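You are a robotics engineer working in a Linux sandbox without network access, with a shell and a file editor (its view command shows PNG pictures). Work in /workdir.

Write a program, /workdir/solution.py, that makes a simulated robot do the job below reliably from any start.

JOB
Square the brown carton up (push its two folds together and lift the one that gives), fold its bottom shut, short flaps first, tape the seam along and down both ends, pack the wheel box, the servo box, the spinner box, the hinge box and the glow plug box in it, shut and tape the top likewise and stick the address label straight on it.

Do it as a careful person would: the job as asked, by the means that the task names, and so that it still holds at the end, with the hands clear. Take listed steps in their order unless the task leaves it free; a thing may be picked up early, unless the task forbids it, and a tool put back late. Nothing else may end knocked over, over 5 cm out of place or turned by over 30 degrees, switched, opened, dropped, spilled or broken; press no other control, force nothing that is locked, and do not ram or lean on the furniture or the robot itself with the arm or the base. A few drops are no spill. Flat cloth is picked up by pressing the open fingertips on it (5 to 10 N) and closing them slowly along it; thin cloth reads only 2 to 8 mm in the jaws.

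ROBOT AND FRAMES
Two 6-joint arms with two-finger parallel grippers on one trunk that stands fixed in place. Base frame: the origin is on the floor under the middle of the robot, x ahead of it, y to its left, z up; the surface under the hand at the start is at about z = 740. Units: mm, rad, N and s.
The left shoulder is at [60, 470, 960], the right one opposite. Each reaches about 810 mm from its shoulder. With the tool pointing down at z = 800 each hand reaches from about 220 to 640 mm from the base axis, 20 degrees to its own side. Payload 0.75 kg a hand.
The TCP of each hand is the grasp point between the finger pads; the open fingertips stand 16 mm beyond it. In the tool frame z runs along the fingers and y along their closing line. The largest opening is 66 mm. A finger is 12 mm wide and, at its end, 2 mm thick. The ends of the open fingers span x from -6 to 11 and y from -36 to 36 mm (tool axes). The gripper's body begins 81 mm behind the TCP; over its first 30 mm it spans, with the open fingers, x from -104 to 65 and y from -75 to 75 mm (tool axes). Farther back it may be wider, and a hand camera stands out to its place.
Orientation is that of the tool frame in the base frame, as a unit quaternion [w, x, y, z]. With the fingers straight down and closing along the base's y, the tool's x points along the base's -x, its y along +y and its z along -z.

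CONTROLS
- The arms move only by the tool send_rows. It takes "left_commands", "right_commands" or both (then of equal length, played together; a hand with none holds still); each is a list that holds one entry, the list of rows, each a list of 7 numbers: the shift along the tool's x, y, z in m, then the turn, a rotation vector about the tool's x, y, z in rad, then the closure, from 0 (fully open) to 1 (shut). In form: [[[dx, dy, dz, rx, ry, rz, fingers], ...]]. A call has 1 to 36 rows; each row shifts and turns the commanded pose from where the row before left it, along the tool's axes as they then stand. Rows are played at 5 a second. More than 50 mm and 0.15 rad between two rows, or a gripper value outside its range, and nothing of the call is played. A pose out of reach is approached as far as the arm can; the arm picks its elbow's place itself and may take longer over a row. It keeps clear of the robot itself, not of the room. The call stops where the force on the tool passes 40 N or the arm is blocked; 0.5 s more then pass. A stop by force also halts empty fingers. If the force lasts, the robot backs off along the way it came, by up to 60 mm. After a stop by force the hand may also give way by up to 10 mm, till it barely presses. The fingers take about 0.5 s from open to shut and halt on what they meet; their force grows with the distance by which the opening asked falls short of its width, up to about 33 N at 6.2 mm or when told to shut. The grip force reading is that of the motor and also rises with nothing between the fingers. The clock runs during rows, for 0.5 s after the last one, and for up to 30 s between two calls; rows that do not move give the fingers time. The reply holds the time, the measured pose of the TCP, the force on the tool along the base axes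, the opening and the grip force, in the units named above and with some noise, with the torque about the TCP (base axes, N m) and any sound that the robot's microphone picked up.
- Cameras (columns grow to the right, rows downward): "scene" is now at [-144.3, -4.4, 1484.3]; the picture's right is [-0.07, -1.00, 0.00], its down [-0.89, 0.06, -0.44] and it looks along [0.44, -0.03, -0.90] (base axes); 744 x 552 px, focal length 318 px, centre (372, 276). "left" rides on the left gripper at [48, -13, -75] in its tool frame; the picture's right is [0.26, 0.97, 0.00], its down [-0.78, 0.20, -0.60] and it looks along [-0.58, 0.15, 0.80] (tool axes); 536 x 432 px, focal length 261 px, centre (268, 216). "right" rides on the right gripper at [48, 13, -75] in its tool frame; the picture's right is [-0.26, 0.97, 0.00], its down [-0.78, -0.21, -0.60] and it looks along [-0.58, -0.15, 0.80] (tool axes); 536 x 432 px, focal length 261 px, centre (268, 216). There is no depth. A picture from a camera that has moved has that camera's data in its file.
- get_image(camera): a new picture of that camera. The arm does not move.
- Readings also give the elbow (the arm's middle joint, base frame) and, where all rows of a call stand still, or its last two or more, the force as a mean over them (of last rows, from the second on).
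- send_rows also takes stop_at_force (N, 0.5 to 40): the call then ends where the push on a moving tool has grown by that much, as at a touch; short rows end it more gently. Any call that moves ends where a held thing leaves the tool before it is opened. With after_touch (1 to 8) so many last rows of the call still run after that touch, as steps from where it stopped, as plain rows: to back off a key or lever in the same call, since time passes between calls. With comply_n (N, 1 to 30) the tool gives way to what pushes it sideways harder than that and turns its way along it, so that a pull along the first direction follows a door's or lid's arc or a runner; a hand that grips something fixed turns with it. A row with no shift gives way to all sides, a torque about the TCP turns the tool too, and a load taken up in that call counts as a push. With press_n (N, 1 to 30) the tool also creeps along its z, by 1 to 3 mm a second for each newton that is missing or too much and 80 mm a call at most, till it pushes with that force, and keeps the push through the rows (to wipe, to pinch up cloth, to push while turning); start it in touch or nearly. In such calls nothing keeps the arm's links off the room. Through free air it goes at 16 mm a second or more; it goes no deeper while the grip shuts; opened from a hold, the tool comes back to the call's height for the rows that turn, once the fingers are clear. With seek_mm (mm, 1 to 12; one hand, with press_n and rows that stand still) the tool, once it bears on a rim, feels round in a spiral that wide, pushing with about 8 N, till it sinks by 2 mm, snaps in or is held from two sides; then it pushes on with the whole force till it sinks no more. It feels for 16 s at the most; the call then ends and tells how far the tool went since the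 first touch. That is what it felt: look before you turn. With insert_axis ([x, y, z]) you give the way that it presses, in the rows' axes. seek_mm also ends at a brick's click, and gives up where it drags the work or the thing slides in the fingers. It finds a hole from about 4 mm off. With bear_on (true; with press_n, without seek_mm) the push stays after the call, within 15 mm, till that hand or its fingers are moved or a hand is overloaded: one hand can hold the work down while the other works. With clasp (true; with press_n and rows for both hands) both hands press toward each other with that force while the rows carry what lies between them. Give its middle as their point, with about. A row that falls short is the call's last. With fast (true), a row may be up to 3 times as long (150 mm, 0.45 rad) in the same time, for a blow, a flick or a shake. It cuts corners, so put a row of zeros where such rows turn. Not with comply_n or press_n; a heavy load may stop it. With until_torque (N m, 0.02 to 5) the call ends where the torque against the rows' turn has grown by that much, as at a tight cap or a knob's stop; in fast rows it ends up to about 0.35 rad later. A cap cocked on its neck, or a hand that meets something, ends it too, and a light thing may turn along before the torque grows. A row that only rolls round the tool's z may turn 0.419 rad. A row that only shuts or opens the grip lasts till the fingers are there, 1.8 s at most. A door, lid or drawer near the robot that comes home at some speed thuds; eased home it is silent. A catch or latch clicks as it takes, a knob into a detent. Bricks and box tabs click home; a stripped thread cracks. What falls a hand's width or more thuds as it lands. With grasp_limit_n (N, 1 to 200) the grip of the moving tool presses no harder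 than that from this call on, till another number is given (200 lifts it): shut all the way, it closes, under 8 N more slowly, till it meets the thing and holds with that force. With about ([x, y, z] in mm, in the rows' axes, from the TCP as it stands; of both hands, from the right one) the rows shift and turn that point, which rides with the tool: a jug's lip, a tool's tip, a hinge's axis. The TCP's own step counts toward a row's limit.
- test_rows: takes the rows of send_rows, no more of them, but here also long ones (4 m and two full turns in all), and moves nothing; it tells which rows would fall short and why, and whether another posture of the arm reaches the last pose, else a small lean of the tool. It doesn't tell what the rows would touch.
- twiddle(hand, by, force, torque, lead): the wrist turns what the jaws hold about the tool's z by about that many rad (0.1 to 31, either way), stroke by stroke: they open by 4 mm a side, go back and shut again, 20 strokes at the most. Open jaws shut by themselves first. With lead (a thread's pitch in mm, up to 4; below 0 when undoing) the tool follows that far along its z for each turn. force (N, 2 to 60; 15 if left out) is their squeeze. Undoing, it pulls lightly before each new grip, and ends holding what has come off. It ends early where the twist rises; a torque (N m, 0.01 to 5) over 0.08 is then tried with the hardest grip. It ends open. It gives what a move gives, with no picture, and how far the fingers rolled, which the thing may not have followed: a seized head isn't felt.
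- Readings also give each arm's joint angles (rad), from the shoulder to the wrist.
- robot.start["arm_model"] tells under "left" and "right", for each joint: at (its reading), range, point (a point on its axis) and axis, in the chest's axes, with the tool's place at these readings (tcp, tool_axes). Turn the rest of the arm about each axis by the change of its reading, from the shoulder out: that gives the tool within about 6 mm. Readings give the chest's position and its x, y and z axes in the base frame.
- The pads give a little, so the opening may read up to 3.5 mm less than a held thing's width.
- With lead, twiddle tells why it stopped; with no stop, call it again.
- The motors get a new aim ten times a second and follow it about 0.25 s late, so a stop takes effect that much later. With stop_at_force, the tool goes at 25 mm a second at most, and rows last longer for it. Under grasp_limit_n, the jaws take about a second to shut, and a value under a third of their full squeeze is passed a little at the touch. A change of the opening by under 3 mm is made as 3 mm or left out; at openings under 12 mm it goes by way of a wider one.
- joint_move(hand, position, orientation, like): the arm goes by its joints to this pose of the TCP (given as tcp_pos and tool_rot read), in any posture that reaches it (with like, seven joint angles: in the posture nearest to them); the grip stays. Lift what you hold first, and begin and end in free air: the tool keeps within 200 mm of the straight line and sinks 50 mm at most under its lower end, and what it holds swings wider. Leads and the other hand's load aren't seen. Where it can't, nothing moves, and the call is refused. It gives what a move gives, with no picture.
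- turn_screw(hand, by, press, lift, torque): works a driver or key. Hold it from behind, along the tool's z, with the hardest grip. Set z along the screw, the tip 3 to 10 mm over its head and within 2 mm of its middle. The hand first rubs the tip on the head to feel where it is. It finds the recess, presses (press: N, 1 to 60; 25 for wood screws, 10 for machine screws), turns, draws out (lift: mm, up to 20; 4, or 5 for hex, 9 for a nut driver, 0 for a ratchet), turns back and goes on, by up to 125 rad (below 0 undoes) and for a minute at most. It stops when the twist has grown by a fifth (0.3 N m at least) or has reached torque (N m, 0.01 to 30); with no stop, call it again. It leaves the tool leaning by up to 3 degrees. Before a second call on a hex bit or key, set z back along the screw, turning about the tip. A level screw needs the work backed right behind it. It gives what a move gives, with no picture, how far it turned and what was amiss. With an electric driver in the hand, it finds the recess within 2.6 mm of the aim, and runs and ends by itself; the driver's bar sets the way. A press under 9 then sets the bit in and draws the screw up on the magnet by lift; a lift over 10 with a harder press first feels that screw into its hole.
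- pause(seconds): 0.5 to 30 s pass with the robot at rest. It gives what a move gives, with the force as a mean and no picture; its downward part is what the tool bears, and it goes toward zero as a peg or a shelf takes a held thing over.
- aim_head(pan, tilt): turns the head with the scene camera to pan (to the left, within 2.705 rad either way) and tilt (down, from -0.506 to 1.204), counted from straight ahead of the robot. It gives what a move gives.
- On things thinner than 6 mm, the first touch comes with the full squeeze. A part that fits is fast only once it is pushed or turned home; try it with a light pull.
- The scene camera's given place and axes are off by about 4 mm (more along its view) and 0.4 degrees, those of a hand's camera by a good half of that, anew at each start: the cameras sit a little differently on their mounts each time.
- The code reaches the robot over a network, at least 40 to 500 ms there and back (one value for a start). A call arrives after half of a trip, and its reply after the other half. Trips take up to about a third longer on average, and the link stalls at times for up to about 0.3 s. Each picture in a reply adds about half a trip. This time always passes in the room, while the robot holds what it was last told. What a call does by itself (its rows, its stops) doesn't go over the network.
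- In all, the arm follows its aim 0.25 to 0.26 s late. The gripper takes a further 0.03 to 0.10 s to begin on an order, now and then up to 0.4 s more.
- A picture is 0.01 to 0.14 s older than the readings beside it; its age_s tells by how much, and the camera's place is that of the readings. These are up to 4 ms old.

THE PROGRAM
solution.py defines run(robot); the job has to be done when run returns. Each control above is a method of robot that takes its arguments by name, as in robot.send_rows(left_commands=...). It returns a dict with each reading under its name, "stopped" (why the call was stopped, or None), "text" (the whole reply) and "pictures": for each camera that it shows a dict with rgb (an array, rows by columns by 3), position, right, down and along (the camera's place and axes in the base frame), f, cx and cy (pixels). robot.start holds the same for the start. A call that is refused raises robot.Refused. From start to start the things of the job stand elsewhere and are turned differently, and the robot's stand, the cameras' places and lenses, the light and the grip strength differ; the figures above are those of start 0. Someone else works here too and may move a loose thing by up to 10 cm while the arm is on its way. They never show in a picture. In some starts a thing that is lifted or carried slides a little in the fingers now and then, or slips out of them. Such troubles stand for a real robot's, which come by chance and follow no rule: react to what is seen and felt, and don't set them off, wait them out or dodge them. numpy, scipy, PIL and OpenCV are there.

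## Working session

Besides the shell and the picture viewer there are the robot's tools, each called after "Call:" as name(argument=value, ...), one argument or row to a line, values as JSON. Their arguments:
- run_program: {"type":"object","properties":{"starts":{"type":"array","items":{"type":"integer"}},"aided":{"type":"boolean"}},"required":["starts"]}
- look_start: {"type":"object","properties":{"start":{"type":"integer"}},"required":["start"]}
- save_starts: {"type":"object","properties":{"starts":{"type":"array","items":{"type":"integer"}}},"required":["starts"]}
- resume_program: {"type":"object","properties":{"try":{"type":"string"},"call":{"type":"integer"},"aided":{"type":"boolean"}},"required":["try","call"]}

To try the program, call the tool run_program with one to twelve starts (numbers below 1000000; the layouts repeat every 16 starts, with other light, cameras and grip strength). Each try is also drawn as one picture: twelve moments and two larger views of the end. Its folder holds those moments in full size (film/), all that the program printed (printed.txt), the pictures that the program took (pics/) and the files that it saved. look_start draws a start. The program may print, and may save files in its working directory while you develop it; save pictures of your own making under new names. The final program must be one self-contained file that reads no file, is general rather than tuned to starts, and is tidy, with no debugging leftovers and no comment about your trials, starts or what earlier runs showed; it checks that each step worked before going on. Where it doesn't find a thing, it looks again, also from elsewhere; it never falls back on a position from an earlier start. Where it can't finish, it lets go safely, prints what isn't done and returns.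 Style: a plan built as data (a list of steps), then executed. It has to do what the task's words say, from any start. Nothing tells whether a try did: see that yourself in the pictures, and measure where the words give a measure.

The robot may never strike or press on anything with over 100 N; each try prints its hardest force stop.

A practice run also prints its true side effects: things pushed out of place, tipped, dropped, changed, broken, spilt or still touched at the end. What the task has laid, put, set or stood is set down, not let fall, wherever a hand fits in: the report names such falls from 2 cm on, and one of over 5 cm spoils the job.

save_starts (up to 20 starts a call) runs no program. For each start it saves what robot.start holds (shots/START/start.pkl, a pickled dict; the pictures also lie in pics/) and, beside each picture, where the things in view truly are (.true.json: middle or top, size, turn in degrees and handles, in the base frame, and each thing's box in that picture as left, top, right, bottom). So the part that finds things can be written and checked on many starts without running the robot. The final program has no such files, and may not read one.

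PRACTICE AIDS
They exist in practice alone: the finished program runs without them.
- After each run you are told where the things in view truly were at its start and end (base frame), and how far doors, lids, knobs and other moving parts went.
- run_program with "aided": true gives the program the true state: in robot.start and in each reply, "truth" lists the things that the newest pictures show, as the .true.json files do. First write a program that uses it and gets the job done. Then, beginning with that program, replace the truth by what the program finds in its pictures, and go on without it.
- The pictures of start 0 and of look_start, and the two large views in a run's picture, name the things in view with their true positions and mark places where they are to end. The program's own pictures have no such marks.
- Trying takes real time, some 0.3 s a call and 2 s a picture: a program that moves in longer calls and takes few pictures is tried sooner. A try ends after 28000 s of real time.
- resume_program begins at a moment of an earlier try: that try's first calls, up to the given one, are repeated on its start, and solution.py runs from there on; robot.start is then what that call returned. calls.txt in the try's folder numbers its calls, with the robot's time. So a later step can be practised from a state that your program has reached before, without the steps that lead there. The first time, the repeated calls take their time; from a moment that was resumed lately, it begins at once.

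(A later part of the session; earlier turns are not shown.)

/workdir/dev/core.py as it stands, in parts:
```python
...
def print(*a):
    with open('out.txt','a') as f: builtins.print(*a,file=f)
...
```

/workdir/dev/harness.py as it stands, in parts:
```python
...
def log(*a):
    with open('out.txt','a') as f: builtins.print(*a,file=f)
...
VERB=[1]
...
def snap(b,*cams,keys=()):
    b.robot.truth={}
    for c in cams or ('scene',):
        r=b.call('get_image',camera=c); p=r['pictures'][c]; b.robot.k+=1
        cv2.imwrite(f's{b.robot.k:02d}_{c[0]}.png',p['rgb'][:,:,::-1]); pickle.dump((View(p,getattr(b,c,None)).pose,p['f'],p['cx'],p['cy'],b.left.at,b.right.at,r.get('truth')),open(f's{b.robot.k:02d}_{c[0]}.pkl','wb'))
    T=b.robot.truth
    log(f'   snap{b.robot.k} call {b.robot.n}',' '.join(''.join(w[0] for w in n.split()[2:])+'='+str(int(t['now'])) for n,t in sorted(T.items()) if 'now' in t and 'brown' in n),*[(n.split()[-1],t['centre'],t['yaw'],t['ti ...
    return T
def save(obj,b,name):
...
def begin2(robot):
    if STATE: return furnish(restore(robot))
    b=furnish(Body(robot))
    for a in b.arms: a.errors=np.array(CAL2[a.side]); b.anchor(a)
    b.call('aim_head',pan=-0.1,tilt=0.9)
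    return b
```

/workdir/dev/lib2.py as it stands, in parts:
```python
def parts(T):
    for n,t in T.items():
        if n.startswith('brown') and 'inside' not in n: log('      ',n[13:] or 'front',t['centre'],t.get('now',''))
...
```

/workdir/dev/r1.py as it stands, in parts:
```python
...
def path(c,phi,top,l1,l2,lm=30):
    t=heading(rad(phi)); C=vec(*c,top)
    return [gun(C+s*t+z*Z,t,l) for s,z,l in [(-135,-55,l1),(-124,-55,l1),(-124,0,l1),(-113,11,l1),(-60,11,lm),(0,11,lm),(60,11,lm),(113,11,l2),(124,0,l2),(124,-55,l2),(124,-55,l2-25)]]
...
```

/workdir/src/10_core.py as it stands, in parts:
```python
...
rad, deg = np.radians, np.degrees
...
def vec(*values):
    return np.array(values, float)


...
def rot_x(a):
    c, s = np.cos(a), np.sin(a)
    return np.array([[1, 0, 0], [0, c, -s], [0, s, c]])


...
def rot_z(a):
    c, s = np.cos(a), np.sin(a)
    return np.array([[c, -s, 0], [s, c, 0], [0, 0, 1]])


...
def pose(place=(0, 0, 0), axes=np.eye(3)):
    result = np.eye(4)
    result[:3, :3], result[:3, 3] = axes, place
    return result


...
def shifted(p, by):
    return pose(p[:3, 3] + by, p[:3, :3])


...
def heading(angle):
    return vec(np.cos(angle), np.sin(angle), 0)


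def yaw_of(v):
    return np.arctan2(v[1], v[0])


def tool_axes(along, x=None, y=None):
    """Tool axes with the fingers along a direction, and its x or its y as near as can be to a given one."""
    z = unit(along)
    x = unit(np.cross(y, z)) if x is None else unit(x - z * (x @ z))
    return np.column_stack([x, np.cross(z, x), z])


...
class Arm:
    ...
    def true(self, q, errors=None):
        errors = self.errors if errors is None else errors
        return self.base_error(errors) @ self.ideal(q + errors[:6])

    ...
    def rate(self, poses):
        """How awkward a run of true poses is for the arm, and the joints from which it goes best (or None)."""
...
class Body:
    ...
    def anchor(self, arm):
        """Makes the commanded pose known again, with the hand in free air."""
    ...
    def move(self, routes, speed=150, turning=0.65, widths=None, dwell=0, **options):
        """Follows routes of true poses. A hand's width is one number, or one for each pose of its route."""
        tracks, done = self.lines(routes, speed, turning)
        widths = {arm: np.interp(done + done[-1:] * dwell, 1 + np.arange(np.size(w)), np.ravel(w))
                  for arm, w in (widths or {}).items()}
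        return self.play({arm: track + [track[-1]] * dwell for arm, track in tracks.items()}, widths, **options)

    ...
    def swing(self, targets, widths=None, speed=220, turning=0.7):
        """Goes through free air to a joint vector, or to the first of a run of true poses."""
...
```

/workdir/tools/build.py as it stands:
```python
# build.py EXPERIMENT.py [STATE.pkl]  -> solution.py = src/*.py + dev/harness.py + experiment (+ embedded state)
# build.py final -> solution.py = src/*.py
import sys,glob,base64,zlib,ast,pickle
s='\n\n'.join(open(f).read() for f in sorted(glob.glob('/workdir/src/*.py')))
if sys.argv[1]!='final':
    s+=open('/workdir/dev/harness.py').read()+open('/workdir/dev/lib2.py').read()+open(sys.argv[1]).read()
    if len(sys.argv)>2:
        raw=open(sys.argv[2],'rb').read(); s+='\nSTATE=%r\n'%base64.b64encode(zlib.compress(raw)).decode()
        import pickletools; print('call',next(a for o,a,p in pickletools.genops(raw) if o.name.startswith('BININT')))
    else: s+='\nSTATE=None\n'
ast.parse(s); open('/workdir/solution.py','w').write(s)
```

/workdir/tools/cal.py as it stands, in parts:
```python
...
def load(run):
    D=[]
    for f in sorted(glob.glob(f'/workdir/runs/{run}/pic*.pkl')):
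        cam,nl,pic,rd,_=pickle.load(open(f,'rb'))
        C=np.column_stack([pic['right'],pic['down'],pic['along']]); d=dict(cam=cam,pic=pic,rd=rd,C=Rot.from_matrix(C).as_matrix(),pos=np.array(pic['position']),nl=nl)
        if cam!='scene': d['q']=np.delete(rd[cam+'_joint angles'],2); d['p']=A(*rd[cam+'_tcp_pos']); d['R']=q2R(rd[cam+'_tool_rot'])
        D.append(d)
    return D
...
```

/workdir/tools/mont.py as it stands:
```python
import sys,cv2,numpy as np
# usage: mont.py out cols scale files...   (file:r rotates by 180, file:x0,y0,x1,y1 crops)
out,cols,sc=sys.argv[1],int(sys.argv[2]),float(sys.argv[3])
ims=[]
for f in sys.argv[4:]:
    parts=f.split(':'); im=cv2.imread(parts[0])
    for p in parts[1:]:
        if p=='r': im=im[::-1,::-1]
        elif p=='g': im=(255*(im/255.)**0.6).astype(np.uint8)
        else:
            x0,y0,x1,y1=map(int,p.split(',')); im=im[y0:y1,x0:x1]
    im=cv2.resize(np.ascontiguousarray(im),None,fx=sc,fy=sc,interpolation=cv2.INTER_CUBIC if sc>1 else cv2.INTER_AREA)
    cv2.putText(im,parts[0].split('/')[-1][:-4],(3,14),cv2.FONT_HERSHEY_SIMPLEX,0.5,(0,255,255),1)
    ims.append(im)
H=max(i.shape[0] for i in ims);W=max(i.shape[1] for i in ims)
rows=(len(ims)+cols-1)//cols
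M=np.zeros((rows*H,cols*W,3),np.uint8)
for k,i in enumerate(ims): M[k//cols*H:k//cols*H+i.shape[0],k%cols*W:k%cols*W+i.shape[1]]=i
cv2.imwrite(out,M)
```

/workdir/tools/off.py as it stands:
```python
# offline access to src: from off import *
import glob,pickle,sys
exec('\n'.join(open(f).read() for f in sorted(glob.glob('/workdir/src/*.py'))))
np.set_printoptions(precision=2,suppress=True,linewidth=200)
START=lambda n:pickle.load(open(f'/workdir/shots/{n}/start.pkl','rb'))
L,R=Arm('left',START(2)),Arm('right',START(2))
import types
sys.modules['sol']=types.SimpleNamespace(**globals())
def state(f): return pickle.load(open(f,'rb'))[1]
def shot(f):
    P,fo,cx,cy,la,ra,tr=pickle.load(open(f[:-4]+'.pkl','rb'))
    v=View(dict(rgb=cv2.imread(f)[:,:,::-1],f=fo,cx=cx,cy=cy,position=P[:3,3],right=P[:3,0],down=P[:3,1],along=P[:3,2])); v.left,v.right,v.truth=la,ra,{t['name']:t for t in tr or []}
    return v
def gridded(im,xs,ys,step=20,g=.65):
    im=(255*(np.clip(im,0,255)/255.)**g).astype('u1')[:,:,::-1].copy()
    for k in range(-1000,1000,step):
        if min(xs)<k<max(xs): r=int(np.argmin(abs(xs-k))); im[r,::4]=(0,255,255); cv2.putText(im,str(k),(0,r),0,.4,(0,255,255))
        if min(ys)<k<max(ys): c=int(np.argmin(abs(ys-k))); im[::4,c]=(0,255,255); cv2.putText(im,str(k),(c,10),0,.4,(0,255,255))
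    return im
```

View /workdir/v/a.png

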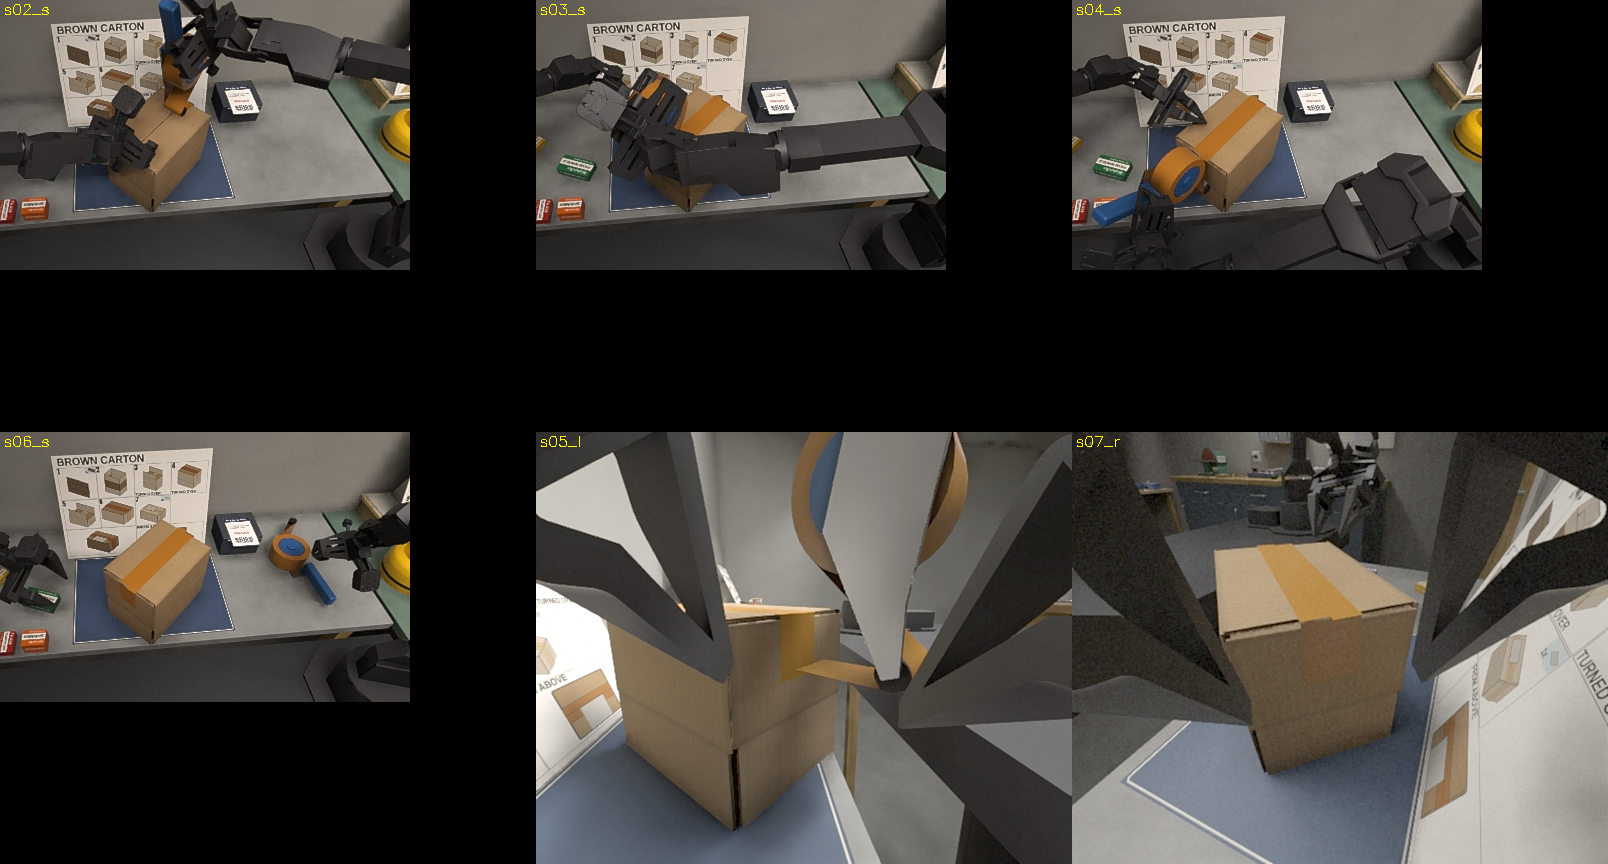

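```bash
cd /workdir
cat > /tmp/m.py <<'EOF'
import sys; sys.path.insert(0,'/workdir/tools')
from off import *
import json,glob
for n in range(16):
    T={}
    for f in glob.glob(f'/workdir/shots/{n}/pics/*.true.json'):
        T.update({t['name']:t for t in json.load(open(f))['things']})
    g=lambda k:(T[k]['centre'][:2]+[T[k]['yaw']]) if k in T else None
    lf=g('carton leaflet'); mat=(lf[0]-212,lf[1]-20) if lf else None
    f=lambda v:'%4d %4d %4d'%tuple(v) if v else '      -       '
    print(n,mat,'C',f(g('brown carton')),'|',*[f(g(k+' box'))+' |' for k in('wheel','servo','spinner','hinge','glow plug')],'L',f(g('address label')),'G',f(g('blue tape gun')))
print([ (k,t['size']) for k,t in T.items() if 'box' in k])
EOF
python3 /tmp/m.py
```

```text
0 (365.0, -185.0) C  302 -146  -88 |  402  163 -169 |  503  120   91 |  289  248   21 |  450  313  109 |  306  113  -99 | L  481 -459  -98 G       -       
1 (415.0, -85.0) C  390  -51  -84 |  320  283  -15 |  311  160   -8 |  396  377 -131 |  572  258  -97 |  588  356    1 | L  580 -358  -95 G       -       
2 None C  420  -10  -90 |  407  209   68 |  318  365 -176 |  278  212   89 |  498  342  -34 |  283  283  179 | L  555 -375  -90 G       -       
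3 None C  470   40  -90 |  616  362   79 |  493  215  139 |  625  265  112 |  492  381  158 |  406  411  104 | L  605 -325  -90 G       -       
4 None C  433  -78  -78 |  517  237  -26 |  351  334  -36 |  432  138  -70 |  639  247   92 |  549  136  101 | L  528 -418  -77 G       -       
5 None C  363 -101  -84 |  461  102  -90 |  334  187   63 |  586  213  110 |  451  233  142 |  338  284   51 | L  497 -424  -90 G       -       
6 (465.0, -185.0) C  406 -128  -71 |  417  308 -128 |  466  154 -146 |  543   48 -139 |  659  112   92 |  433   55   72 | L  645 -468  -93 G       -       
7 None C  420   40  -90 |  530  240    9 |  312  287 -175 |  565  348 -172 |  464  398  -10 |  349  394 -132 | L  555 -325  -90 G       -       
8 None C  355   26  -74 |  488  238  -33 |  343  236  139 |  595  265   92 |  504  377   44 |  312  368   53 | L  477 -310  -92 G       -       
9 None C  376   44  -91 |  358  232  -45 |  308  387    1 |  459  314   55 |  395  455  179 |  613  402   18 | L  553 -310  -89 G       -       
10 None C  516  -38  -87 |  396  140  118 |  444  253 -134 |  536  239   52 |  637  283  144 |  529  126   36 | L  607 -408 -101 G       -       
11 (415.0, -85.0) C  420  -10  -90 |  415  152   17 |  301  141   99 |  399  339  -35 |  558  328   60 |  283  345 -114 | L  555 -375  -90 G       -       
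12 None C  473    3  -93 |  507  196  -73 |  511  380  103 |  401  241 -103 |  705  275 -126 |  503  285  -10 | L  671 -352  -91 G       -       
13 None C       -        |  444  395   22 |  499  232   60 |  543  343  -84 |  404  263 -158 |  286  374  120 | L  555 -375  -90 G  454 -518    5
14 None C  450  114  -76 |  656  260   -4 |  417  490  -84 |  635  359 -164 |  527  392  118 |  485  292   -8 | L  654 -303  -93 G       -       
15 None C  470   90  -90 |  593  424   84 |  423  299 -132 |  333  334  -58 |  342  470   83 |  435  464   82 | L  605 -275  -90 G       -       
[('wheel box', [92.0, 50.0, 26.0]), ('servo box', [62.0, 45.0, 30.0]), ('spinner box', [56.0, 42.0, 40.0]), ('hinge box', [58.0, 40.0, 20.0]), ('glow plug box', [56.0, 36.0, 22.0])]
```

```bash
cd /workdir && cat >> dev/lib2.py <<'EOF'
def clasp(arm,C,z,tilt,press,swerve=0,flip=1):
    """open fingertips on the end wall; C = body frame (centre of walls); flip=1: housing toward -z of C"""
    out=-arm.sign*X; t=rad(tilt)
    ax=rot_z(rad(swerve))@tool_axes(-out*np.cos(t)-Z*np.sin(t),x=flip*(Z*np.cos(t)-out*np.sin(t)))
    tips=np.array([(x,y,17) for x in(-6,11) for y in(-34,34)])@ax.T
    return C@pose(out*(113.5-press+(-tips@out).max())+Z*(z-tips.mean(0)[2]),ax)
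def body(T,default=None):
    n='brown carton inside'
    if 'brown carton' not in T: return default
    t=T['brown carton']; u=heading(rad(t['yaw'])); u*=np.sign(u[1]) ; c=vec(*t['centre']); 
    if n in T: c[:2]=T[n]['centre'][:2]
    return pose(c,rot_z(yaw_of(u)))
EOF
cat > dev/e22.py <<'EOF'
def experiment(robot):
    b=begin2(robot); L,R=b.arms; VERB[0]=0
    b.anchor(R)
    C0=pose((380,-99,866),rot_z(rad(135))); K=vec(370,5,794.5); az=120
    b.obstacles['carton']=(C0@pose((0,0,-36)),vec(114,80,91))
    def path(d):
        def C(k,azi,roll,h):
            p=C0[:3,3]+k*(K-C0[:3,3]); p[2]=740+h
            return pose(p,rot_z(rad(azi))@rot_x(rad(roll*d)))@pose((0,0,36))
        keys=[(0,135,0,90,35,-50),(0,135,0,90,35,-8),(0,135,0,90,35,12),(0,135,0,120,35,12),(.1,115,0,150,30,12),(.2,100,15,165,20,12),(.3,95,45,170,12,12),(.4,95,90,170,0,12),(.5,95,135,170,-15,12),(.7,100,165,160,-30,12),(.9,110,180,135,-45,12),(1,az,180,110,-52,12),(1,az,180,88,-52,12),(1,az,180,88,-52,-12)]
        P={a:[clasp(a,C(*k[:4]),24,*k[4:]) for k in keys] for a in b.arms}
        for a in b.arms: P[a][0]=shifted(P[a][1],40*Z-20*P[a][1][:3,2]); P[a].append(shifted(P[a][-1],-80*P[a][-1][:3,2]))
        return P
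    costs={d:[a.rate(path(d)[a])[0] for a in b.arms] for d in(1,-1)}; log(costs)
    P=path(min(costs,key=lambda d:sum(costs[d])))
    b.swing(P,widths={L:66,R:66}); VERB[0]=1
    for i,j,v in((1,2,100),(2,3,40),(3,6,100),(6,8,120),(8,11,120),(11,13,60),(13,15,80)):
        b.move({a:P[a][i:j] for a in b.arms},speed=v); T=snap(b)
    parts(T); log(T.get('brown carton inside'))
    save(b,b,'up')
EOF
python3 tools/build.py dev/e22.py runs/047_start2/state_taped.pkl; python3 tools/dry.py
```

```text
call 153
{1: [inf, inf], -1: [inf, np.float64(18.73926788918485)]}Traceback (most recent call last):
  File "/workdir/tools/dry.py", line 30, in <module>
    G['experiment'](Rb())
    ~~~~~~~~~~~~~~~^^^^^^
  File "<string>", line 631, in experiment
  File "<string>", line 426, in swing
sol.Trouble: the left arm cannot follow a path from [268.  13. 949.]
```

```bash
cd /workdir && sed -i "s/^    P=path(min/    if globals().get('DRY'):\n      for d in(1,-1):\n        for p,q in zip(*path(d).values()): log(d,*[x.round(2)*10 for x in L.postures(p)],'  R',*[x.round(2)*10 for x in R.postures(q)[:1]])\n    P=path(min/" dev/e22.py; python3 tools/build.py dev/e22.py runs/047_start2/state_taped.pkl; python3 tools/dry.py 2>&1 | head -32 | sed 's/  */ /g'
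```

```text
call 153
{1: [inf, inf], -1: [inf, np.float64(18.73926788918485)]}
1 [ 12.7 1.7 20.4 -14.3 4.3 -13.1] [12.7 1.7 20.4 17.1 -3.9 18.3] R [ 2.4 9.1 7.7 8.9 19.6 11.3]
1 [ 12.5 3.3 20.2 -17.6 4.2 -9.6] [12.5 3.3 20.2 13.8 -3.9 21.8] R [ 2.7 9.2 9.3 8.6 18.3 10.2]
1 [ 12.3 3.7 19.5 -17.2 4. -10.3] [12.3 3.7 19.5 14.2 -3.7 21.1] R [ 3. 8.8 10.1 8.7 17.8 10.1]
1 [ 12.3 3. 19.3 -15. 3.9 -12.6] [12.3 3. 19.3 16.4 -3.6 18.8] R [ 3. 8.4 9.8 8.8 18.3 10.6]
1 [ 9.5 1.9 20.5 24.3 2.2 7.1] [ 9.5 1.9 20.5 -7.1 -1.9 -24.3] R [ 2.4 5. 15.5 10.6 15.2 10.4]
1 [ 6.4 3.2 19.4 18.8 8.1 12.1] [ 6.4 3.2 19.4 -12.7 -7.8 -19.3] R [ 2.1 4.3 17.7 13. 14.4 12.1]
1 [ 5.1 5.3 17.9 18.7 11.5 16.2] [ 5.1 5.3 17.9 -12.7 -11.2 -15.3] R [ 2. 5.6 17.5 14.8 15.2 16.1]
1 [ 5. 6.7 18.7 21.8 12.6 21. ] [ 5. 6.7 18.7 -9.7 -12.3 -10.4] R [ 2.3 7. 18. 17.3 15.1 21.8]
1 [ 5.9 5.9 20.7 24.1 10.5 27.1] [ 5.9 5.9 20.7 -7.4 -10.2 -4.4] R [ 3. 6.1 20.3 18.8 12.4 28.1]
1 [ 6.7 4.2 22. 23.6 6.8 -29.8] [ 6.7 4.2 22. -7.8 -6.5 1.6] R [ 3.9 5.4 19.5 15.6 9.8 -27. ]
1 [ 7.7 3.4 22.2 21.4 3.6 -23.8] [ 7.7 3.4 22.2 -10.1 -3.3 7.7] R [ 4.9 6.6 16.1 10. 10.4 -20.5]
1 [ 9. 3.6 22.3 26. 1.6 -26.1] [ 9. 3.6 22.3 -5.4 -1.2 5.4] R [ 5.4 8.1 13.3 7.9 11.5 -19.5]
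1 [ 9. 4.3 22.2 28. 2.2 -28.1] [ 9. 4.3 22.2 -3.4 -1.8 3.4] R [ 5.4 8.5 13.3 8. 11.2 -19.9]
1 [ 8.9 4. 23.1 28.6 2.7 -28.8] [ 8.9 4. 23.1 -2.8 -2.3 2.6] R [ 4.9 8.5 13.3 7.9 11.5 -20.2]
1 [ 8.6 0.7 24.8 23. 1.5 -23.4] [ 8.6 0.7 24.8 -8.4 -1.2 8. ] R [ 3.9 7.5 13. 7.3 13. -19.8]
-1 [ 12.7 1.7 20.4 -14.3 4.3 -13.1] [12.7 1.7 20.4 17.1 -3.9 18.3] R [ 2.4 9.1 7.7 8.9 19.6 11.3]
-1 [ 12.5 3.3 20.2 -17.6 4.2 -9.6] [12.5 3.3 20.2 13.8 -3.9 21.8] R [ 2.7 9.2 9.3 8.6 18.3 10.2]
-1 [ 12.3 3.7 19.5 -17.2 4. -10.3] [12.3 3.7 19.5 14.2 -3.7 21.1] R [ 3. 8.8 10.1 8.7 17.8 10.1]
-1 [ 12.3 3. 19.3 -15. 3.9 -12.6] [12.3 3. 19.3 16.4 -3.6 18.8] R [ 3. 8.4 9.8 8.8 18.3 10.6]
-1 [ 9.5 1.9 20.5 24.3 2.2 7.1] [ 9.5 1.9 20.5 -7.1 -1.9 -24.3] R [ 2.4 5. 15.5 10.6 15.2 10.4]
-1 [ 7.9 2.2 21.1 23. 6.1 4. ] [ 7.9 2.2 21.1 -8.4 -5.8 -27.5] R [ 2.2 2.5 20.7 14.5 12.7 5.7]
-1 [ 7.8 3. 22.4 25.3 9.4 -4. ] [ 7.8 3. 22.4 -6.1 -9.1 27.4] R [ 2.7 2.4 23.4 18.2 12.9 -2.7]
-1 [ 7.2 5.3 22.2 24.4 13.1 -12.8] [ 7.2 5.3 22.2 -7.1 -12.8 18.6] R [ 2.9 5.2 22.7 18. 15.3 -12.5]
-1 [ 5.9 5.9 20.7 20.3 12. -18.8] [ 5.9 5.9 20.7 -11.1 -11.7 12.7] R [ 3. 6.1 20.4 15.5 14.2 -18.6]
-1 [ 6.1 4.5 21.3 19.3 8.3 -22. ] [ 6.1 4.5 21.3 -12.1 -7.9 9.4] R [ 3.8 5.9 18.4 13. 11.9 -20.7]
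-1 [ 7.7 3.4 22.2 21.4 3.6 -23.8] [ 7.7 3.4 22.2 -10.1 -3.3 7.7] R [ 4.9 6.6 16.1 10. 10.4 -20.5]
-1 [ 9. 3.6 22.3 26. 1.6 -26.1] [ 9. 3.6 22.3 -5.4 -1.2 5.4] R [ 5.4 8.1 13.3 7.9 11.5 -19.5]
-1 [ 9. 4.3 22.2 28. 2.2 -28.1] [ 9. 4.3 22.2 -3.4 -1.8 3.4] R [ 5.4 8.5 13.3 8. 11.2 -19.9]
-1 [ 8.9 4. 23.1 28.6 2.7 -28.8] [ 8.9 4. 23.1 -2.8 -2.3 2.6] R [ 4.9 8.5 13.3 7.9 11.5 -20.2]
-1 [ 8.6 0.7 24.8 23. 1.5 -23.4] [ 8.6 0.7 24.8 -8.4 -1.2 8. ] R [ 3.9 7.5 13. 7.3 13. -19.8]
Traceback (most recent call last):
```

```bash
cd /workdir && python3 - <<'EOF'
s=open('dev/lib2.py').read()
s=s.replace("""    return C@pose(out*(113.5-press+(-tips@out).max())+Z*(z-tips.mean(0)[2]),ax)""","""    lead=tips[np.argmax(-tips@out)]
    return C@pose(out*(113.5-press-lead@out)+Y*(34*np.sign(lead[1])-lead[1])+Z*(z-tips.mean(0)[2]),ax)""")
open('dev/lib2.py','w').write(s)
EOF
cat > dev/e22.py <<'EOF'
def experiment(robot):
    b=begin2(robot); L,R=b.arms; VERB[0]=0
    b.anchor(R)
    C0=pose((380,-99,866),rot_z(rad(135))); K=vec(355,10,794.5); az=90
    b.obstacles['carton']=(C0@pose((0,0,-36)),vec(114,80,91))
    def path(d):
        def C(k,azi,roll,h):
            p=C0[:3,3]+k*(K-C0[:3,3]); p[2]=740+h
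            return pose(p,rot_z(rad(azi))@rot_x(rad(roll*d)))@pose((0,0,36))
        keys=[(0,135,0,90,30,-50),(0,135,0,90,30,-8),(0,135,0,90,30,6),(0,120,0,90,30,6),(0,105,0,90,30,8),(0,az,0,90,30,12),(.1,az,0,140,25,12),(.2,az,15,165,20,12),(.3,az,45,170,12,12),(.4,az,90,170,0,12),(.5,az,135,170,-15,12),(.7,az,165,160,-30,12),(.9,az,180,135,-40,12),(1,az,180,110,-45,12),(1,az,180,88,-45,12),(1,az,180,88,-45,-12)]
        P={a:[clasp(a,C(*k[:4]),24,*k[4:],swerve=az-k[1]) for k in keys] for a in b.arms}
        for a in b.arms: P[a][0]=shifted(P[a][1],40*Z-20*P[a][1][:3,2]); P[a].append(shifted(P[a][-1],-80*P[a][-1][:3,2]))
        return P
    costs={d:[a.rate(path(d)[a])[0] for a in b.arms] for d in(1,-1)}; log(costs)
    P=path(min(costs,key=lambda d:sum(costs[d])))
    b.swing(P,widths={L:66,R:66}); VERB[0]=1
    for i,j,v in((1,2,100),(2,3,40),(3,6,60),(6,8,100),(8,10,120),(10,13,120),(13,15,60),(15,17,80)):
        b.move({a:P[a][i:j] for a in b.arms},speed=v); T=snap(b)
    parts(T); log(T.get('brown carton inside'))
    save(b,b,'up')
EOF
python3 tools/build.py dev/e22.py runs/047_start2/state_taped.pkl; python3 tools/dry.py
```

```text
call 153
{1: [np.float64(14.85555231902563), np.float64(20.48289447805449)], -1: [np.float64(15.606775867750526), np.float64(14.64815417655787)]}
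   6s 26 l[284.  48. 946.] r[ 476. -246.  946.] 
   7s 3 l[284.  31. 896.] r[ 476. -229.  896.] 
   8s 2 l[294.  21. 896.] r[ 466. -219.  896.] 
  11s 9 l[380.  23. 896.] r[ 380. -221.  896.] 
  13s 6 l[359.  44. 966.] r[ 359. -198.  966.] 
  16s 12 l[313.  63. 910.] r[ 313. -174.  910.] 
  20s 15 l[358. 117. 828.] r[ 358. -119.  828.] 
  21s 5 l[355. 128. 782.] r[ 355. -108.  782.] {'lbench': 45.32}
  23s 7 l[355. 208. 838.] r[ 355. -188.  838.] {'lbench': 45.32}
None
save up
```

Call:
resume_program(
  try="047_start2",
  call=153,
  aided=true,
)

```text
start 2: the program ran to its end; ended at 334 s after 18 calls; force stops 3, the hardest at 48 N; side effects: none; picture: runs/048_start2/film.png
truly, at the start (base frame, mm): brown carton middle [420.0, -10.0, 742.0], turned -90.0 degrees; wheel box middle [407.0, 209.0, 753.0], turned 68.0 degrees; brown carton inside top [375.0, -10.0, 818.0], turned -90.0 degrees; servo box middle [318.0, 365.0, 755.0], turned -176.0 degrees; spinner box middle [278.0, 212.0, 760.0], turned 89.0 degrees; hinge box middle [498.0, 342.0, 750.0], turned -34.0 degrees; glow plug box middle [283.0, 283.0, 751.0], turned 179.0 degrees; address label middle [555.0, -375.0, 815.0], turned -90.0 degrees; brown carton front bottom flap middle [331.0, -10.0, 742.0], turned to 0.0 degrees (shut 90.0, open 0.0); brown carton left bottom flap middle [335.0, 25.0, 748.0], turned to 0.0 degrees (shut 90.0, open 0.0); brown carton back bottom flap middle [331.0, -160.0, 751.0], turned to 0.0 degrees (shut 90.0, open 0.0); brown carton left wall middle [420.0, 25.0, 748.0], turned to 2.0 degrees (shut 90.0, open 0.0); brown carton back wall middle [420.0, -160.0, 751.0], turned to 178.0 degrees (shut 90.0, open 0.0); brown carton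 left top flap middle [505.0, 25.0, 748.0], turned to 0.0 degrees (shut 90.0, open 0.0); brown carton front top flap middle [509.0, -10.0, 742.0], turned to 0.0 degrees (shut 90.0, open 0.0); brown carton back top flap middle [509.0, -160.0, 751.0], turned to 0.0 degrees (shut 90.0, open 0.0)
truly, at the end (base frame, mm): brown carton middle [391.0, -10.0, 866.0], turned -88.0 degrees; wheel box middle [407.0, 212.0, 753.0], turned 68.0 degrees; brown carton inside top [467.0, -6.0, 911.0], turned -88.0 degrees; servo box middle [318.0, 365.0, 755.0], turned -176.0 degrees; spinner box middle [278.0, 212.0, 760.0], turned 89.0 degrees; glow plug box middle [283.0, 283.0, 751.0], turned 179.0 degrees; address label middle [555.0, -375.0, 815.0], turned -90.0 degrees; brown carton right wall middle [472.0, -121.0, 866.0], turned to 87.7 degrees (shut 90.0, open 0.0); brown carton right top flap middle [472.0, -122.0, 781.0], turned to -1.0 degrees (shut 90.0, open 0.0); brown carton left wall middle [463.0, 102.0, 866.0], turned to 87.7 degrees (shut 90.0, open 0.0); brown carton left top flap middle [463.0, 102.0, 781.0], turned to 1.4 degrees (shut 90.0, open 0.0); brown carton right bottom flap middle [471.0, -83.0, 912.0], turned to 91.7 degrees (shut 90.0, open 0.0); brown carton left bottom flap middle [463.0, 65.0, 907.0], turned to 98.1 degrees (shut 90.0, open 0.0); brown carton front top flap middle [384.0, -10.0, 777.0], turned to -10.1 degrees (shut 90.0, open 0.0); brown carton front bottom flap middle [428.0, -8.0, 916.0], turned to 90.4 degrees (shut 90.0, open 0.0); brown carton back bottom flap middle [506.0, -11.0, 917.0], turned to 90.3 degrees (shut 90.0, open 0.0)
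truly, parts that move: brown carton front bottom flap turns from 90 (shut) to 0 (open) degrees: 0 at the start, 0 to 90.6 on the way, 90.4 at the end; brown carton left bottom flap turns from 90 (shut) to 0 (open) degrees: 0 at the start, 0 to 98.9 on the way, 98.1 at the end; brown carton back bottom flap turns from 90 (shut) to 0 (open) degrees: 0 at the start, 0 to 90.4 on the way, 90.3 at the end; brown carton left wall turns from 90 (shut) to 0 (open) degrees: 2 at the start, 2 to 87.7 on the way, 87.7 at the end; brown carton back wall turns from 90 (shut) to 0 (open) degrees: 178 at the start, 178 to 178 on the way, 178 at the end; brown carton left top flap turns from 90 (shut) to 0 (open) degrees: 0 at the start, 0 to 1.4 on the way, 1.4 at the end; brown carton front top flap turns from 90 (shut) to 0 (open) degrees: 0 at the start, -18 to 2.1 on the way, -10.1 at the end; brown carton back top flap turns from 90 (shut) to 0 (open) degrees: 0 at the start, 0 to 0 on the way, 0 at the end
```

```bash
cd /workdir && tools/show 190,130,560,400 4 1.1 | cut -c1-170
```

```text
{1: [np.float64(14.85555231902563), np.float64(20.512965565389084)], -1: [np.float64(15.606775867750526), np.float64(14.673669394471236)]}
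156 314s l goal [284. 31. 896.] err [-1.9 -0.7 -1.5] 0.2 F [-3.6 5. 2. ] w 66.1 g 0.1 
156 314s r goal [ 476. -229. 896.] err [-2.1 -0.5 -1.5] 0.4 F [ 1.7 -0.6 1.9] w 65.8 g 0.0 
 snap1 call 157 bbf=90 fbf=90 ftf=1 lbf=98 ltf=0 lw=87 ('carton', [326.0, -153.0, 866.0], -45.0, 90)
158 316s l goal [294. 21. 896.] err [-4.7 0.9 -1.2] 0.5 F [-7.8 9.9 3. ] w 65.5 g 0.0 
158 316s r goal [ 466. -219. 896.] err [ 2.4 -5. -3.2] 0.5 F [ 9. -3.4 -2.8] w 65.2 g 0.0 
 snap2 call 159 bbf=90 fbf=90 ftf=1 lbf=98 ltf=0 lw=87 ('carton', [324.0, -151.0, 866.0], -45.0, 90)
160 319s l goal [380. 23. 896.] err [ 5.3 10.9 -7.8] 1.0 F [-6.3 17.8 2.5] w 66.1 g 0.0 
160 319s r goal [ 380. -221. 896.] err [ 5.1 -10.7 -3.2] 1.4 F [ 6.3 -13.8 -3.7] w 65.8 g 0.0 
 snap3 call 161 bbf=90 fbf=90 ftf=0 lbf=98 lw=87 rbf=92 ('carton', [297.0, -99.0, 866.0], -88.0, 90)
162 321s l goal [359. 44. 966.] err [-0.9 0.5 -4.3] 0.6 F [ 5. -4.5 -2.7] w 66.1 g 0.0 
162 321s r goal [ 359. -198. 966.] err [0.4 0.5 1.5] 0.5 F [ 6.1 1.4 -1.8] w 65.8 g 0.0 
 snap4 call 163 bbf=90 fbf=90 ftf=1 lbf=98 lw=87 rbf=91 rw=87 ('carton', [306.0, -65.0, 866.0], -93.0, 90)
 TEXT 164 ['stopped in row 12 (right hand): the force on the tool passed its limit at 40 N (the readings are from after the stop); the commanded pose is now the measured 
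164 325s l goal [313. 63. 910.] err [2. 0.6 0.1] 1.8 F [ 1.2 0.5 -1.4] w 66.1 g 0.0 STOP
164 325s r goal [ 313. -174. 910.] err [19.9 -4. 39.6] 6.5 F [ 1.8 0.3 -2.1] w 63.0 g 0.0 STOP
 snap5 call 165 bbf=90 fbf=90 ftf=-12 lbf=98 lw=87 rbf=91 ('carton', [324.0, -54.0, 865.0], -88.0, 90)
 TEXT 166 ['stopped in row 6 (right hand): the force on the tool passed its limit at 40 N (the readings are from after the stop); the commanded pose is now the measured o
166 327s l goal [358. 117. 828.] err [-31.4 -49.5 71.3] 75.3 F [ 2.9 -2.8 -2.1] w 65.8 g 0.0 STOP
166 327s r goal [ 357. -119. 828.] err [-20. -49.1 121. ] 71.7 F [1.2 1.1 1.8] w 60.8 g 0.1 STOP
 snap6 call 167 bbf=90 fbf=90 ftf=-12 lbf=98 lw=87 rbf=91 ('carton', [348.0, -45.0, 865.0], -90.0, 89)
 TEXT 168 ['stopped in row 7 (right hand): the force on the tool passed its limit at 48 N (the readings are from after the stop); the commanded pose is now the measured o
168 330s l goal [355. 128. 782.] err [-17.1 -41.8 101.3] 50.9 F [ 2.2 -0.6 0.8] w 66.1 g 0.1 STOP
168 330s r goal [ 355. -108. 782.] err [ -0.7 -34.2 158.1] 48.3 F [2.5 1.7 0.8] w 66.1 g 0.1 STOP
 snap7 call 169 bbf=90 fbf=90 ftf=-9 lbf=98 lw=87 rbf=91 ('carton', [382.0, -18.0, 866.0], -89.0, 90)
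170 334s l goal [355. 208. 838.] err [-0.2 -2.8 3.5] 0.8 F [ 4.1 -3.1 -4.7] w 66.1 g 0.0 
170 334s r goal [ 355. -188. 838.] err [2.2 1. 6.7] 0.9 F [ 6.1 2.5 -4.2] w 66.1 g 0.0 
 snap8 call 171 bbf=90 fbf=90 ftf=-10 lbf=98 lw=87 rbf=91 rw=87 ('carton', [391.0, -10.0, 866.0], -88.0, 90)
 front [391.0, -10.0, 866.0] 
 right wall [472.0, -121.0, 866.0] 87.7
 left wall [463.0, 102.0, 866.0] 87.7
 right bottom flap [471.0, -83.0, 912.0] 91.7
 left bottom flap [463.0, 65.0, 907.0] 98.1
 front top flap [384.0, -10.0, 777.0] -10.1
 front bottom flap [428.0, -8.0, 916.0] 90.4
 back bottom flap [506.0, -11.0, 917.0] 90.3
{'name': 'brown carton inside', 'top': [467.0, -6.0, 911.0], 'size': [208.0, 138.0], 'yaw': -88.0}
== saved up at call 171 t 333.8
```

View /workdir/v/a.png

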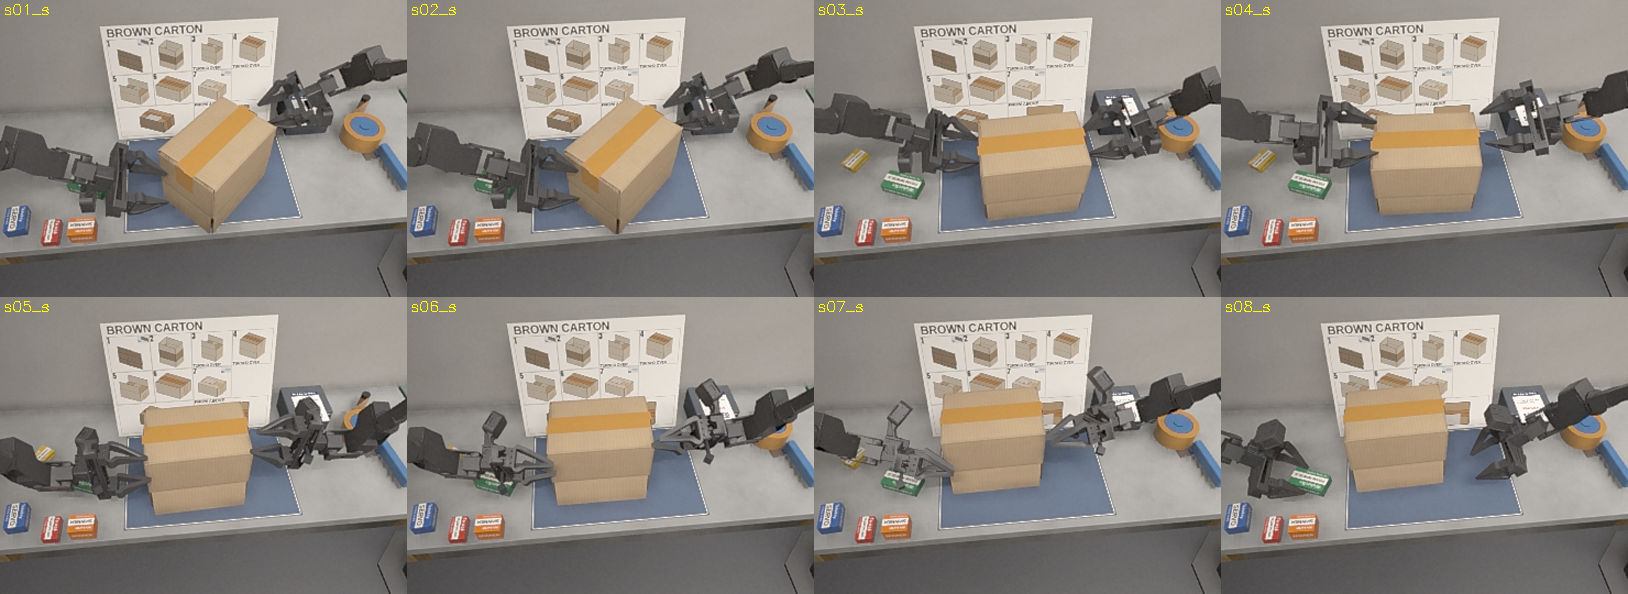

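```bash
cd /workdir && python3 - <<'EOF'
s=open('dev/e22.py').read()
s=s[:s.index("    for i,j,v in")]+'''    VERB[0]=0; b.move({a:P[a][1] for a in b.arms}); b.move({a:P[a][2:6] for a in b.arms},speed=60); save(b,b,'clasp'); VERB[0]=1
    for h in (0,6,14,25,40):
        b.move({a:shifted(P[a][5],h*Z) for a in b.arms},speed=40); T=snap(b,'scene')
    snap(b,'left','right')
'''
open('dev/e23.py','w').write(s)
EOF
python3 tools/build.py dev/e23.py runs/047_start2/state_taped.pkl
```

```text
call 153
```

Call:
resume_program(
  try="047_start2",
  call=153,
  aided=true,
)

```text
start 2: the program ran to its end; ended at 325 s after 16 calls; force stops 0; side effects: sc carton right is still touched; sc carton left is still touched; picture: runs/049_start2/film.png
truly, at the start (base frame, mm): brown carton middle [420.0, -10.0, 742.0], turned -90.0 degrees; wheel box middle [407.0, 209.0, 753.0], turned 68.0 degrees; brown carton inside top [375.0, -10.0, 818.0], turned -90.0 degrees; servo box middle [318.0, 365.0, 755.0], turned -176.0 degrees; spinner box middle [278.0, 212.0, 760.0], turned 89.0 degrees; hinge box middle [498.0, 342.0, 750.0], turned -34.0 degrees; glow plug box middle [283.0, 283.0, 751.0], turned 179.0 degrees; address label middle [555.0, -375.0, 815.0], turned -90.0 degrees; brown carton front bottom flap middle [331.0, -10.0, 742.0], turned to 0.0 degrees (shut 90.0, open 0.0); brown carton left bottom flap middle [335.0, 25.0, 748.0], turned to 0.0 degrees (shut 90.0, open 0.0); brown carton back bottom flap middle [331.0, -160.0, 751.0], turned to 0.0 degrees (shut 90.0, open 0.0); brown carton left wall middle [420.0, 25.0, 748.0], turned to 2.0 degrees (shut 90.0, open 0.0); brown carton back wall middle [420.0, -160.0, 751.0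], turned to 178.0 degrees (shut 90.0, open 0.0); brown carton left top flap middle [505.0, 25.0, 748.0], turned to 0.0 degrees (shut 90.0, open 0.0); brown carton front top flap middle [509.0, -10.0, 742.0], turned to 0.0 degrees (shut 90.0, open 0.0); brown carton back top flap middle [509.0, -160.0, 751.0], turned to 0.0 degrees (shut 90.0, open 0.0)
truly, at the end (base frame, mm): brown carton middle [293.0, -98.0, 881.0], turned -88.0 degrees; wheel box middle [407.0, 212.0, 753.0], turned 68.0 degrees; brown carton inside top [370.0, -95.0, 926.0], turned -88.0 degrees; servo box middle [318.0, 365.0, 755.0], turned -176.0 degrees; spinner box middle [278.0, 212.0, 760.0], turned 89.0 degrees; hinge box middle [498.0, 342.0, 750.0], turned -34.0 degrees; glow plug box middle [283.0, 283.0, 751.0], turned 179.0 degrees; address label middle [555.0, -375.0, 815.0], turned -90.0 degrees; brown carton right wall middle [374.0, -211.0, 883.0], turned to 87.7 degrees (shut 90.0, open 0.0); brown carton left wall middle [367.0, 13.0, 880.0], turned to 87.7 degrees (shut 90.0, open 0.0); brown carton right bottom flap middle [374.0, -172.0, 928.0], turned to 92.4 degrees (shut 90.0, open 0.0); brown carton left bottom flap middle [367.0, -24.0, 921.0], turned to 98.6 degrees (shut 90.0, open 0.0); brown carton back bottom flap middle [409.0, -100.0, 932.0], turned to 90.3 degrees (shut 90.0, open 0.0); brown carton right top flap middle [373.0, -212.0, 798.0], turned to -0.0 degrees (shut 90.0, open 0.0); brown carton left top flap middle [367.0, 11.0, 795.0], turned to -0.0 degrees (shut 90.0, open 0.0); brown carton front bottom flap middle [331.0, -96.0, 932.0], turned to 90.4 degrees (shut 90.0, open 0.0)
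truly, parts that move: brown carton front bottom flap turns from 90 (shut) to 0 (open) degrees: 0 at the start, 0 to 90.5 on the way, 90.4 at the end; brown carton left bottom flap turns from 90 (shut) to 0 (open) degrees: 0 at the start, 0 to 98.8 on the way, 98.6 at the end; brown carton back bottom flap turns from 90 (shut) to 0 (open) degrees: 0 at the start, 0 to 90.4 on the way, 90.3 at the end; brown carton left wall turns from 90 (shut) to 0 (open) degrees: 2 at the start, 2 to 87.7 on the way, 87.7 at the end; brown carton back wall turns from 90 (shut) to 0 (open) degrees: 178 at the start, 92.3 to 178 on the way, 92.3 at the end; brown carton left top flap turns from 90 (shut) to 0 (open) degrees: 0 at the start, 0 to 0 on the way, -0 at the end; brown carton front top flap turns from 90 (shut) to 0 (open) degrees: 0 at the start, 0 to 1.8 on the way, 0.9 at the end; brown carton back top flap turns from 90 (shut) to 0 (open) degrees: 0 at the start, 0 to 1.1 on the way, 0.8 at the end
```

```bash
cd /workdir && tools/show 190,130,560,400 4 1.1 | cut -c1-170;  D=$(tools/last); python3 tools/mont.py v/a.png 3 1 $(for f in $D/s*_s.png; do echo $f:190,130,560,400; done | tail -1) $(for f in $D/s*_[lr].png; do echo $f:g; done)
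```

```text
{1: [np.float64(14.85555231902563), np.float64(20.509965565389088)], -1: [np.float64(15.606775867750526), np.float64(14.672669394471235)]}
== saved clasp at call 157 t 317.0
158 318s l goal [380. 23. 896.] err [ 6.6 10.4 -7.1] 0.9 F [-5.3 16.8 1.6] w 66.1 g 0.0 
158 318s r goal [ 380. -221. 896.] err [ 3.5 -11.2 -3.7] 1.3 F [ 6.4 -13.8 -3.8] w 65.8 g 0.0 
 snap1 call 159 bbf=90 btf=0 bw=92 fbf=90 lbf=98 ltf=0 lw=87 rbf=92 ('carton', [293.0, -99.0, 866.0], -88.0, 90)
160 319s l goal [380. 23. 902.] err [ 7.5 10.3 -10.1] 1.2 F [-0.4 13.2 -4.7] w 66.1 g 0.1 
160 319s r goal [ 380. -221. 902.] err [ 3. -11. -4.4] 1.5 F [ -1. -13.2 -4.9] w 65.8 g 0.0 
 snap2 call 161 bbf=90 bw=92 fbf=90 lbf=98 ltf=0 lw=87 rbf=92 rw=87 ('carton', [293.0, -99.0, 866.0], -88.0, 90)
162 321s l goal [380. 23. 910.] err [ 8. 10.3 -9.1] 1.1 F [-0.6 12.6 -4.1] w 66.1 g 0.1 
162 321s r goal [ 380. -221. 910.] err [ 3.8 -10.9 -4.6] 1.6 F [ -0.9 -14.7 -4.8] w 65.8 g 0.0 
 snap3 call 163 bbf=90 btf=0 bw=92 fbf=90 lbf=98 ltf=0 lw=87 rbf=92 ('carton', [293.0, -99.0, 867.0], -88.0, 90)
164 322s l goal [380. 23. 921.] err [ 7.9 11.2 -9.3] 1.0 F [-0.5 11.7 -5. ] w 66.1 g 0.1 
164 322s r goal [ 380. -221. 921.] err [ 4.4 -10.5 -4.5] 1.7 F [ -0.7 -12.9 -4.5] w 65.8 g 0.2 
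 snap4 call 165 bbf=90 btf=0 bw=92 fbf=90 lbf=98 ltf=0 lw=87 rbf=92 ('carton', [293.0, -99.0, 867.0], -88.0, 90)
166 324s l goal [380. 23. 936.] err [ 8. 11.5 -10.4] 1.6 F [ 0.4 12.3 -5.7] w 66.1 g 0.1 
166 324s r goal [ 380. -221. 936.] err [ 5.3 -10. -4.5] 1.7 F [ -0.9 -12. -5.6] w 65.8 g 0.0 
 snap5 call 167 bbf=90 btf=0 bw=92 fbf=90 lbf=98 ltf=0 lw=87 rbf=92 ('carton', [293.0, -98.0, 881.0], -88.0, 90)
 snap7 call 169 bbf=90 bw=92 fbf=90 ftf=0 lbf=98 ltf=0 lw=87 rbf=92 rtf=0 rw=87 ('carton', [293.0, -98.0, 881.0], -88.0, 90)
```

View /workdir/v/a.png

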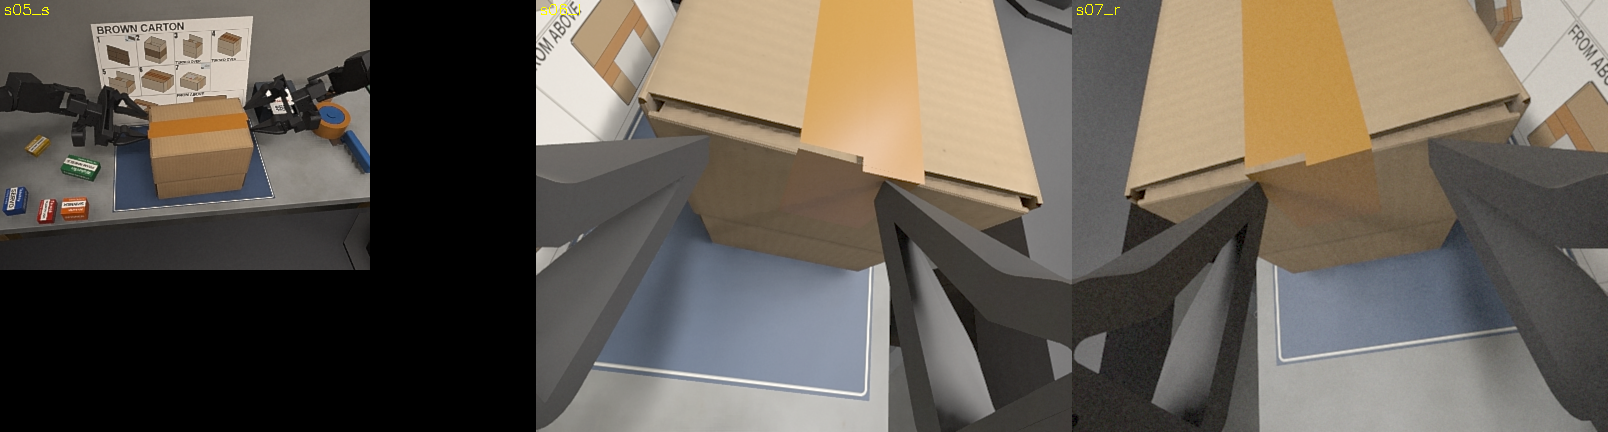

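```bash
cd /workdir && cat > dev/e24.py <<'EOF'
def experiment(robot):
    b=begin2(robot); L,R=b.arms; VERB[0]=1
    P={a:shifted(a.goal,vec(0,a.sign*10,0)) for a in b.arms}
    def go(h,out=0,see=True):
        b.move({a:shifted(P[a],vec(0,-a.sign*out,h)) for a in b.arms},speed=30,dwell=2)
        if see: snap(b)
    go(0)
    for h in (8,20,35,20,35): go(h)
    go(20,8); go(20,13); go(20,16);go(20,19)
    go(20,40,0); go(35,40,0); go(20,40,0); go(35,40,0)
EOF
python3 tools/build.py dev/e24.py runs/049_start2/state_clasp.pkl
```

```text
call 157
```

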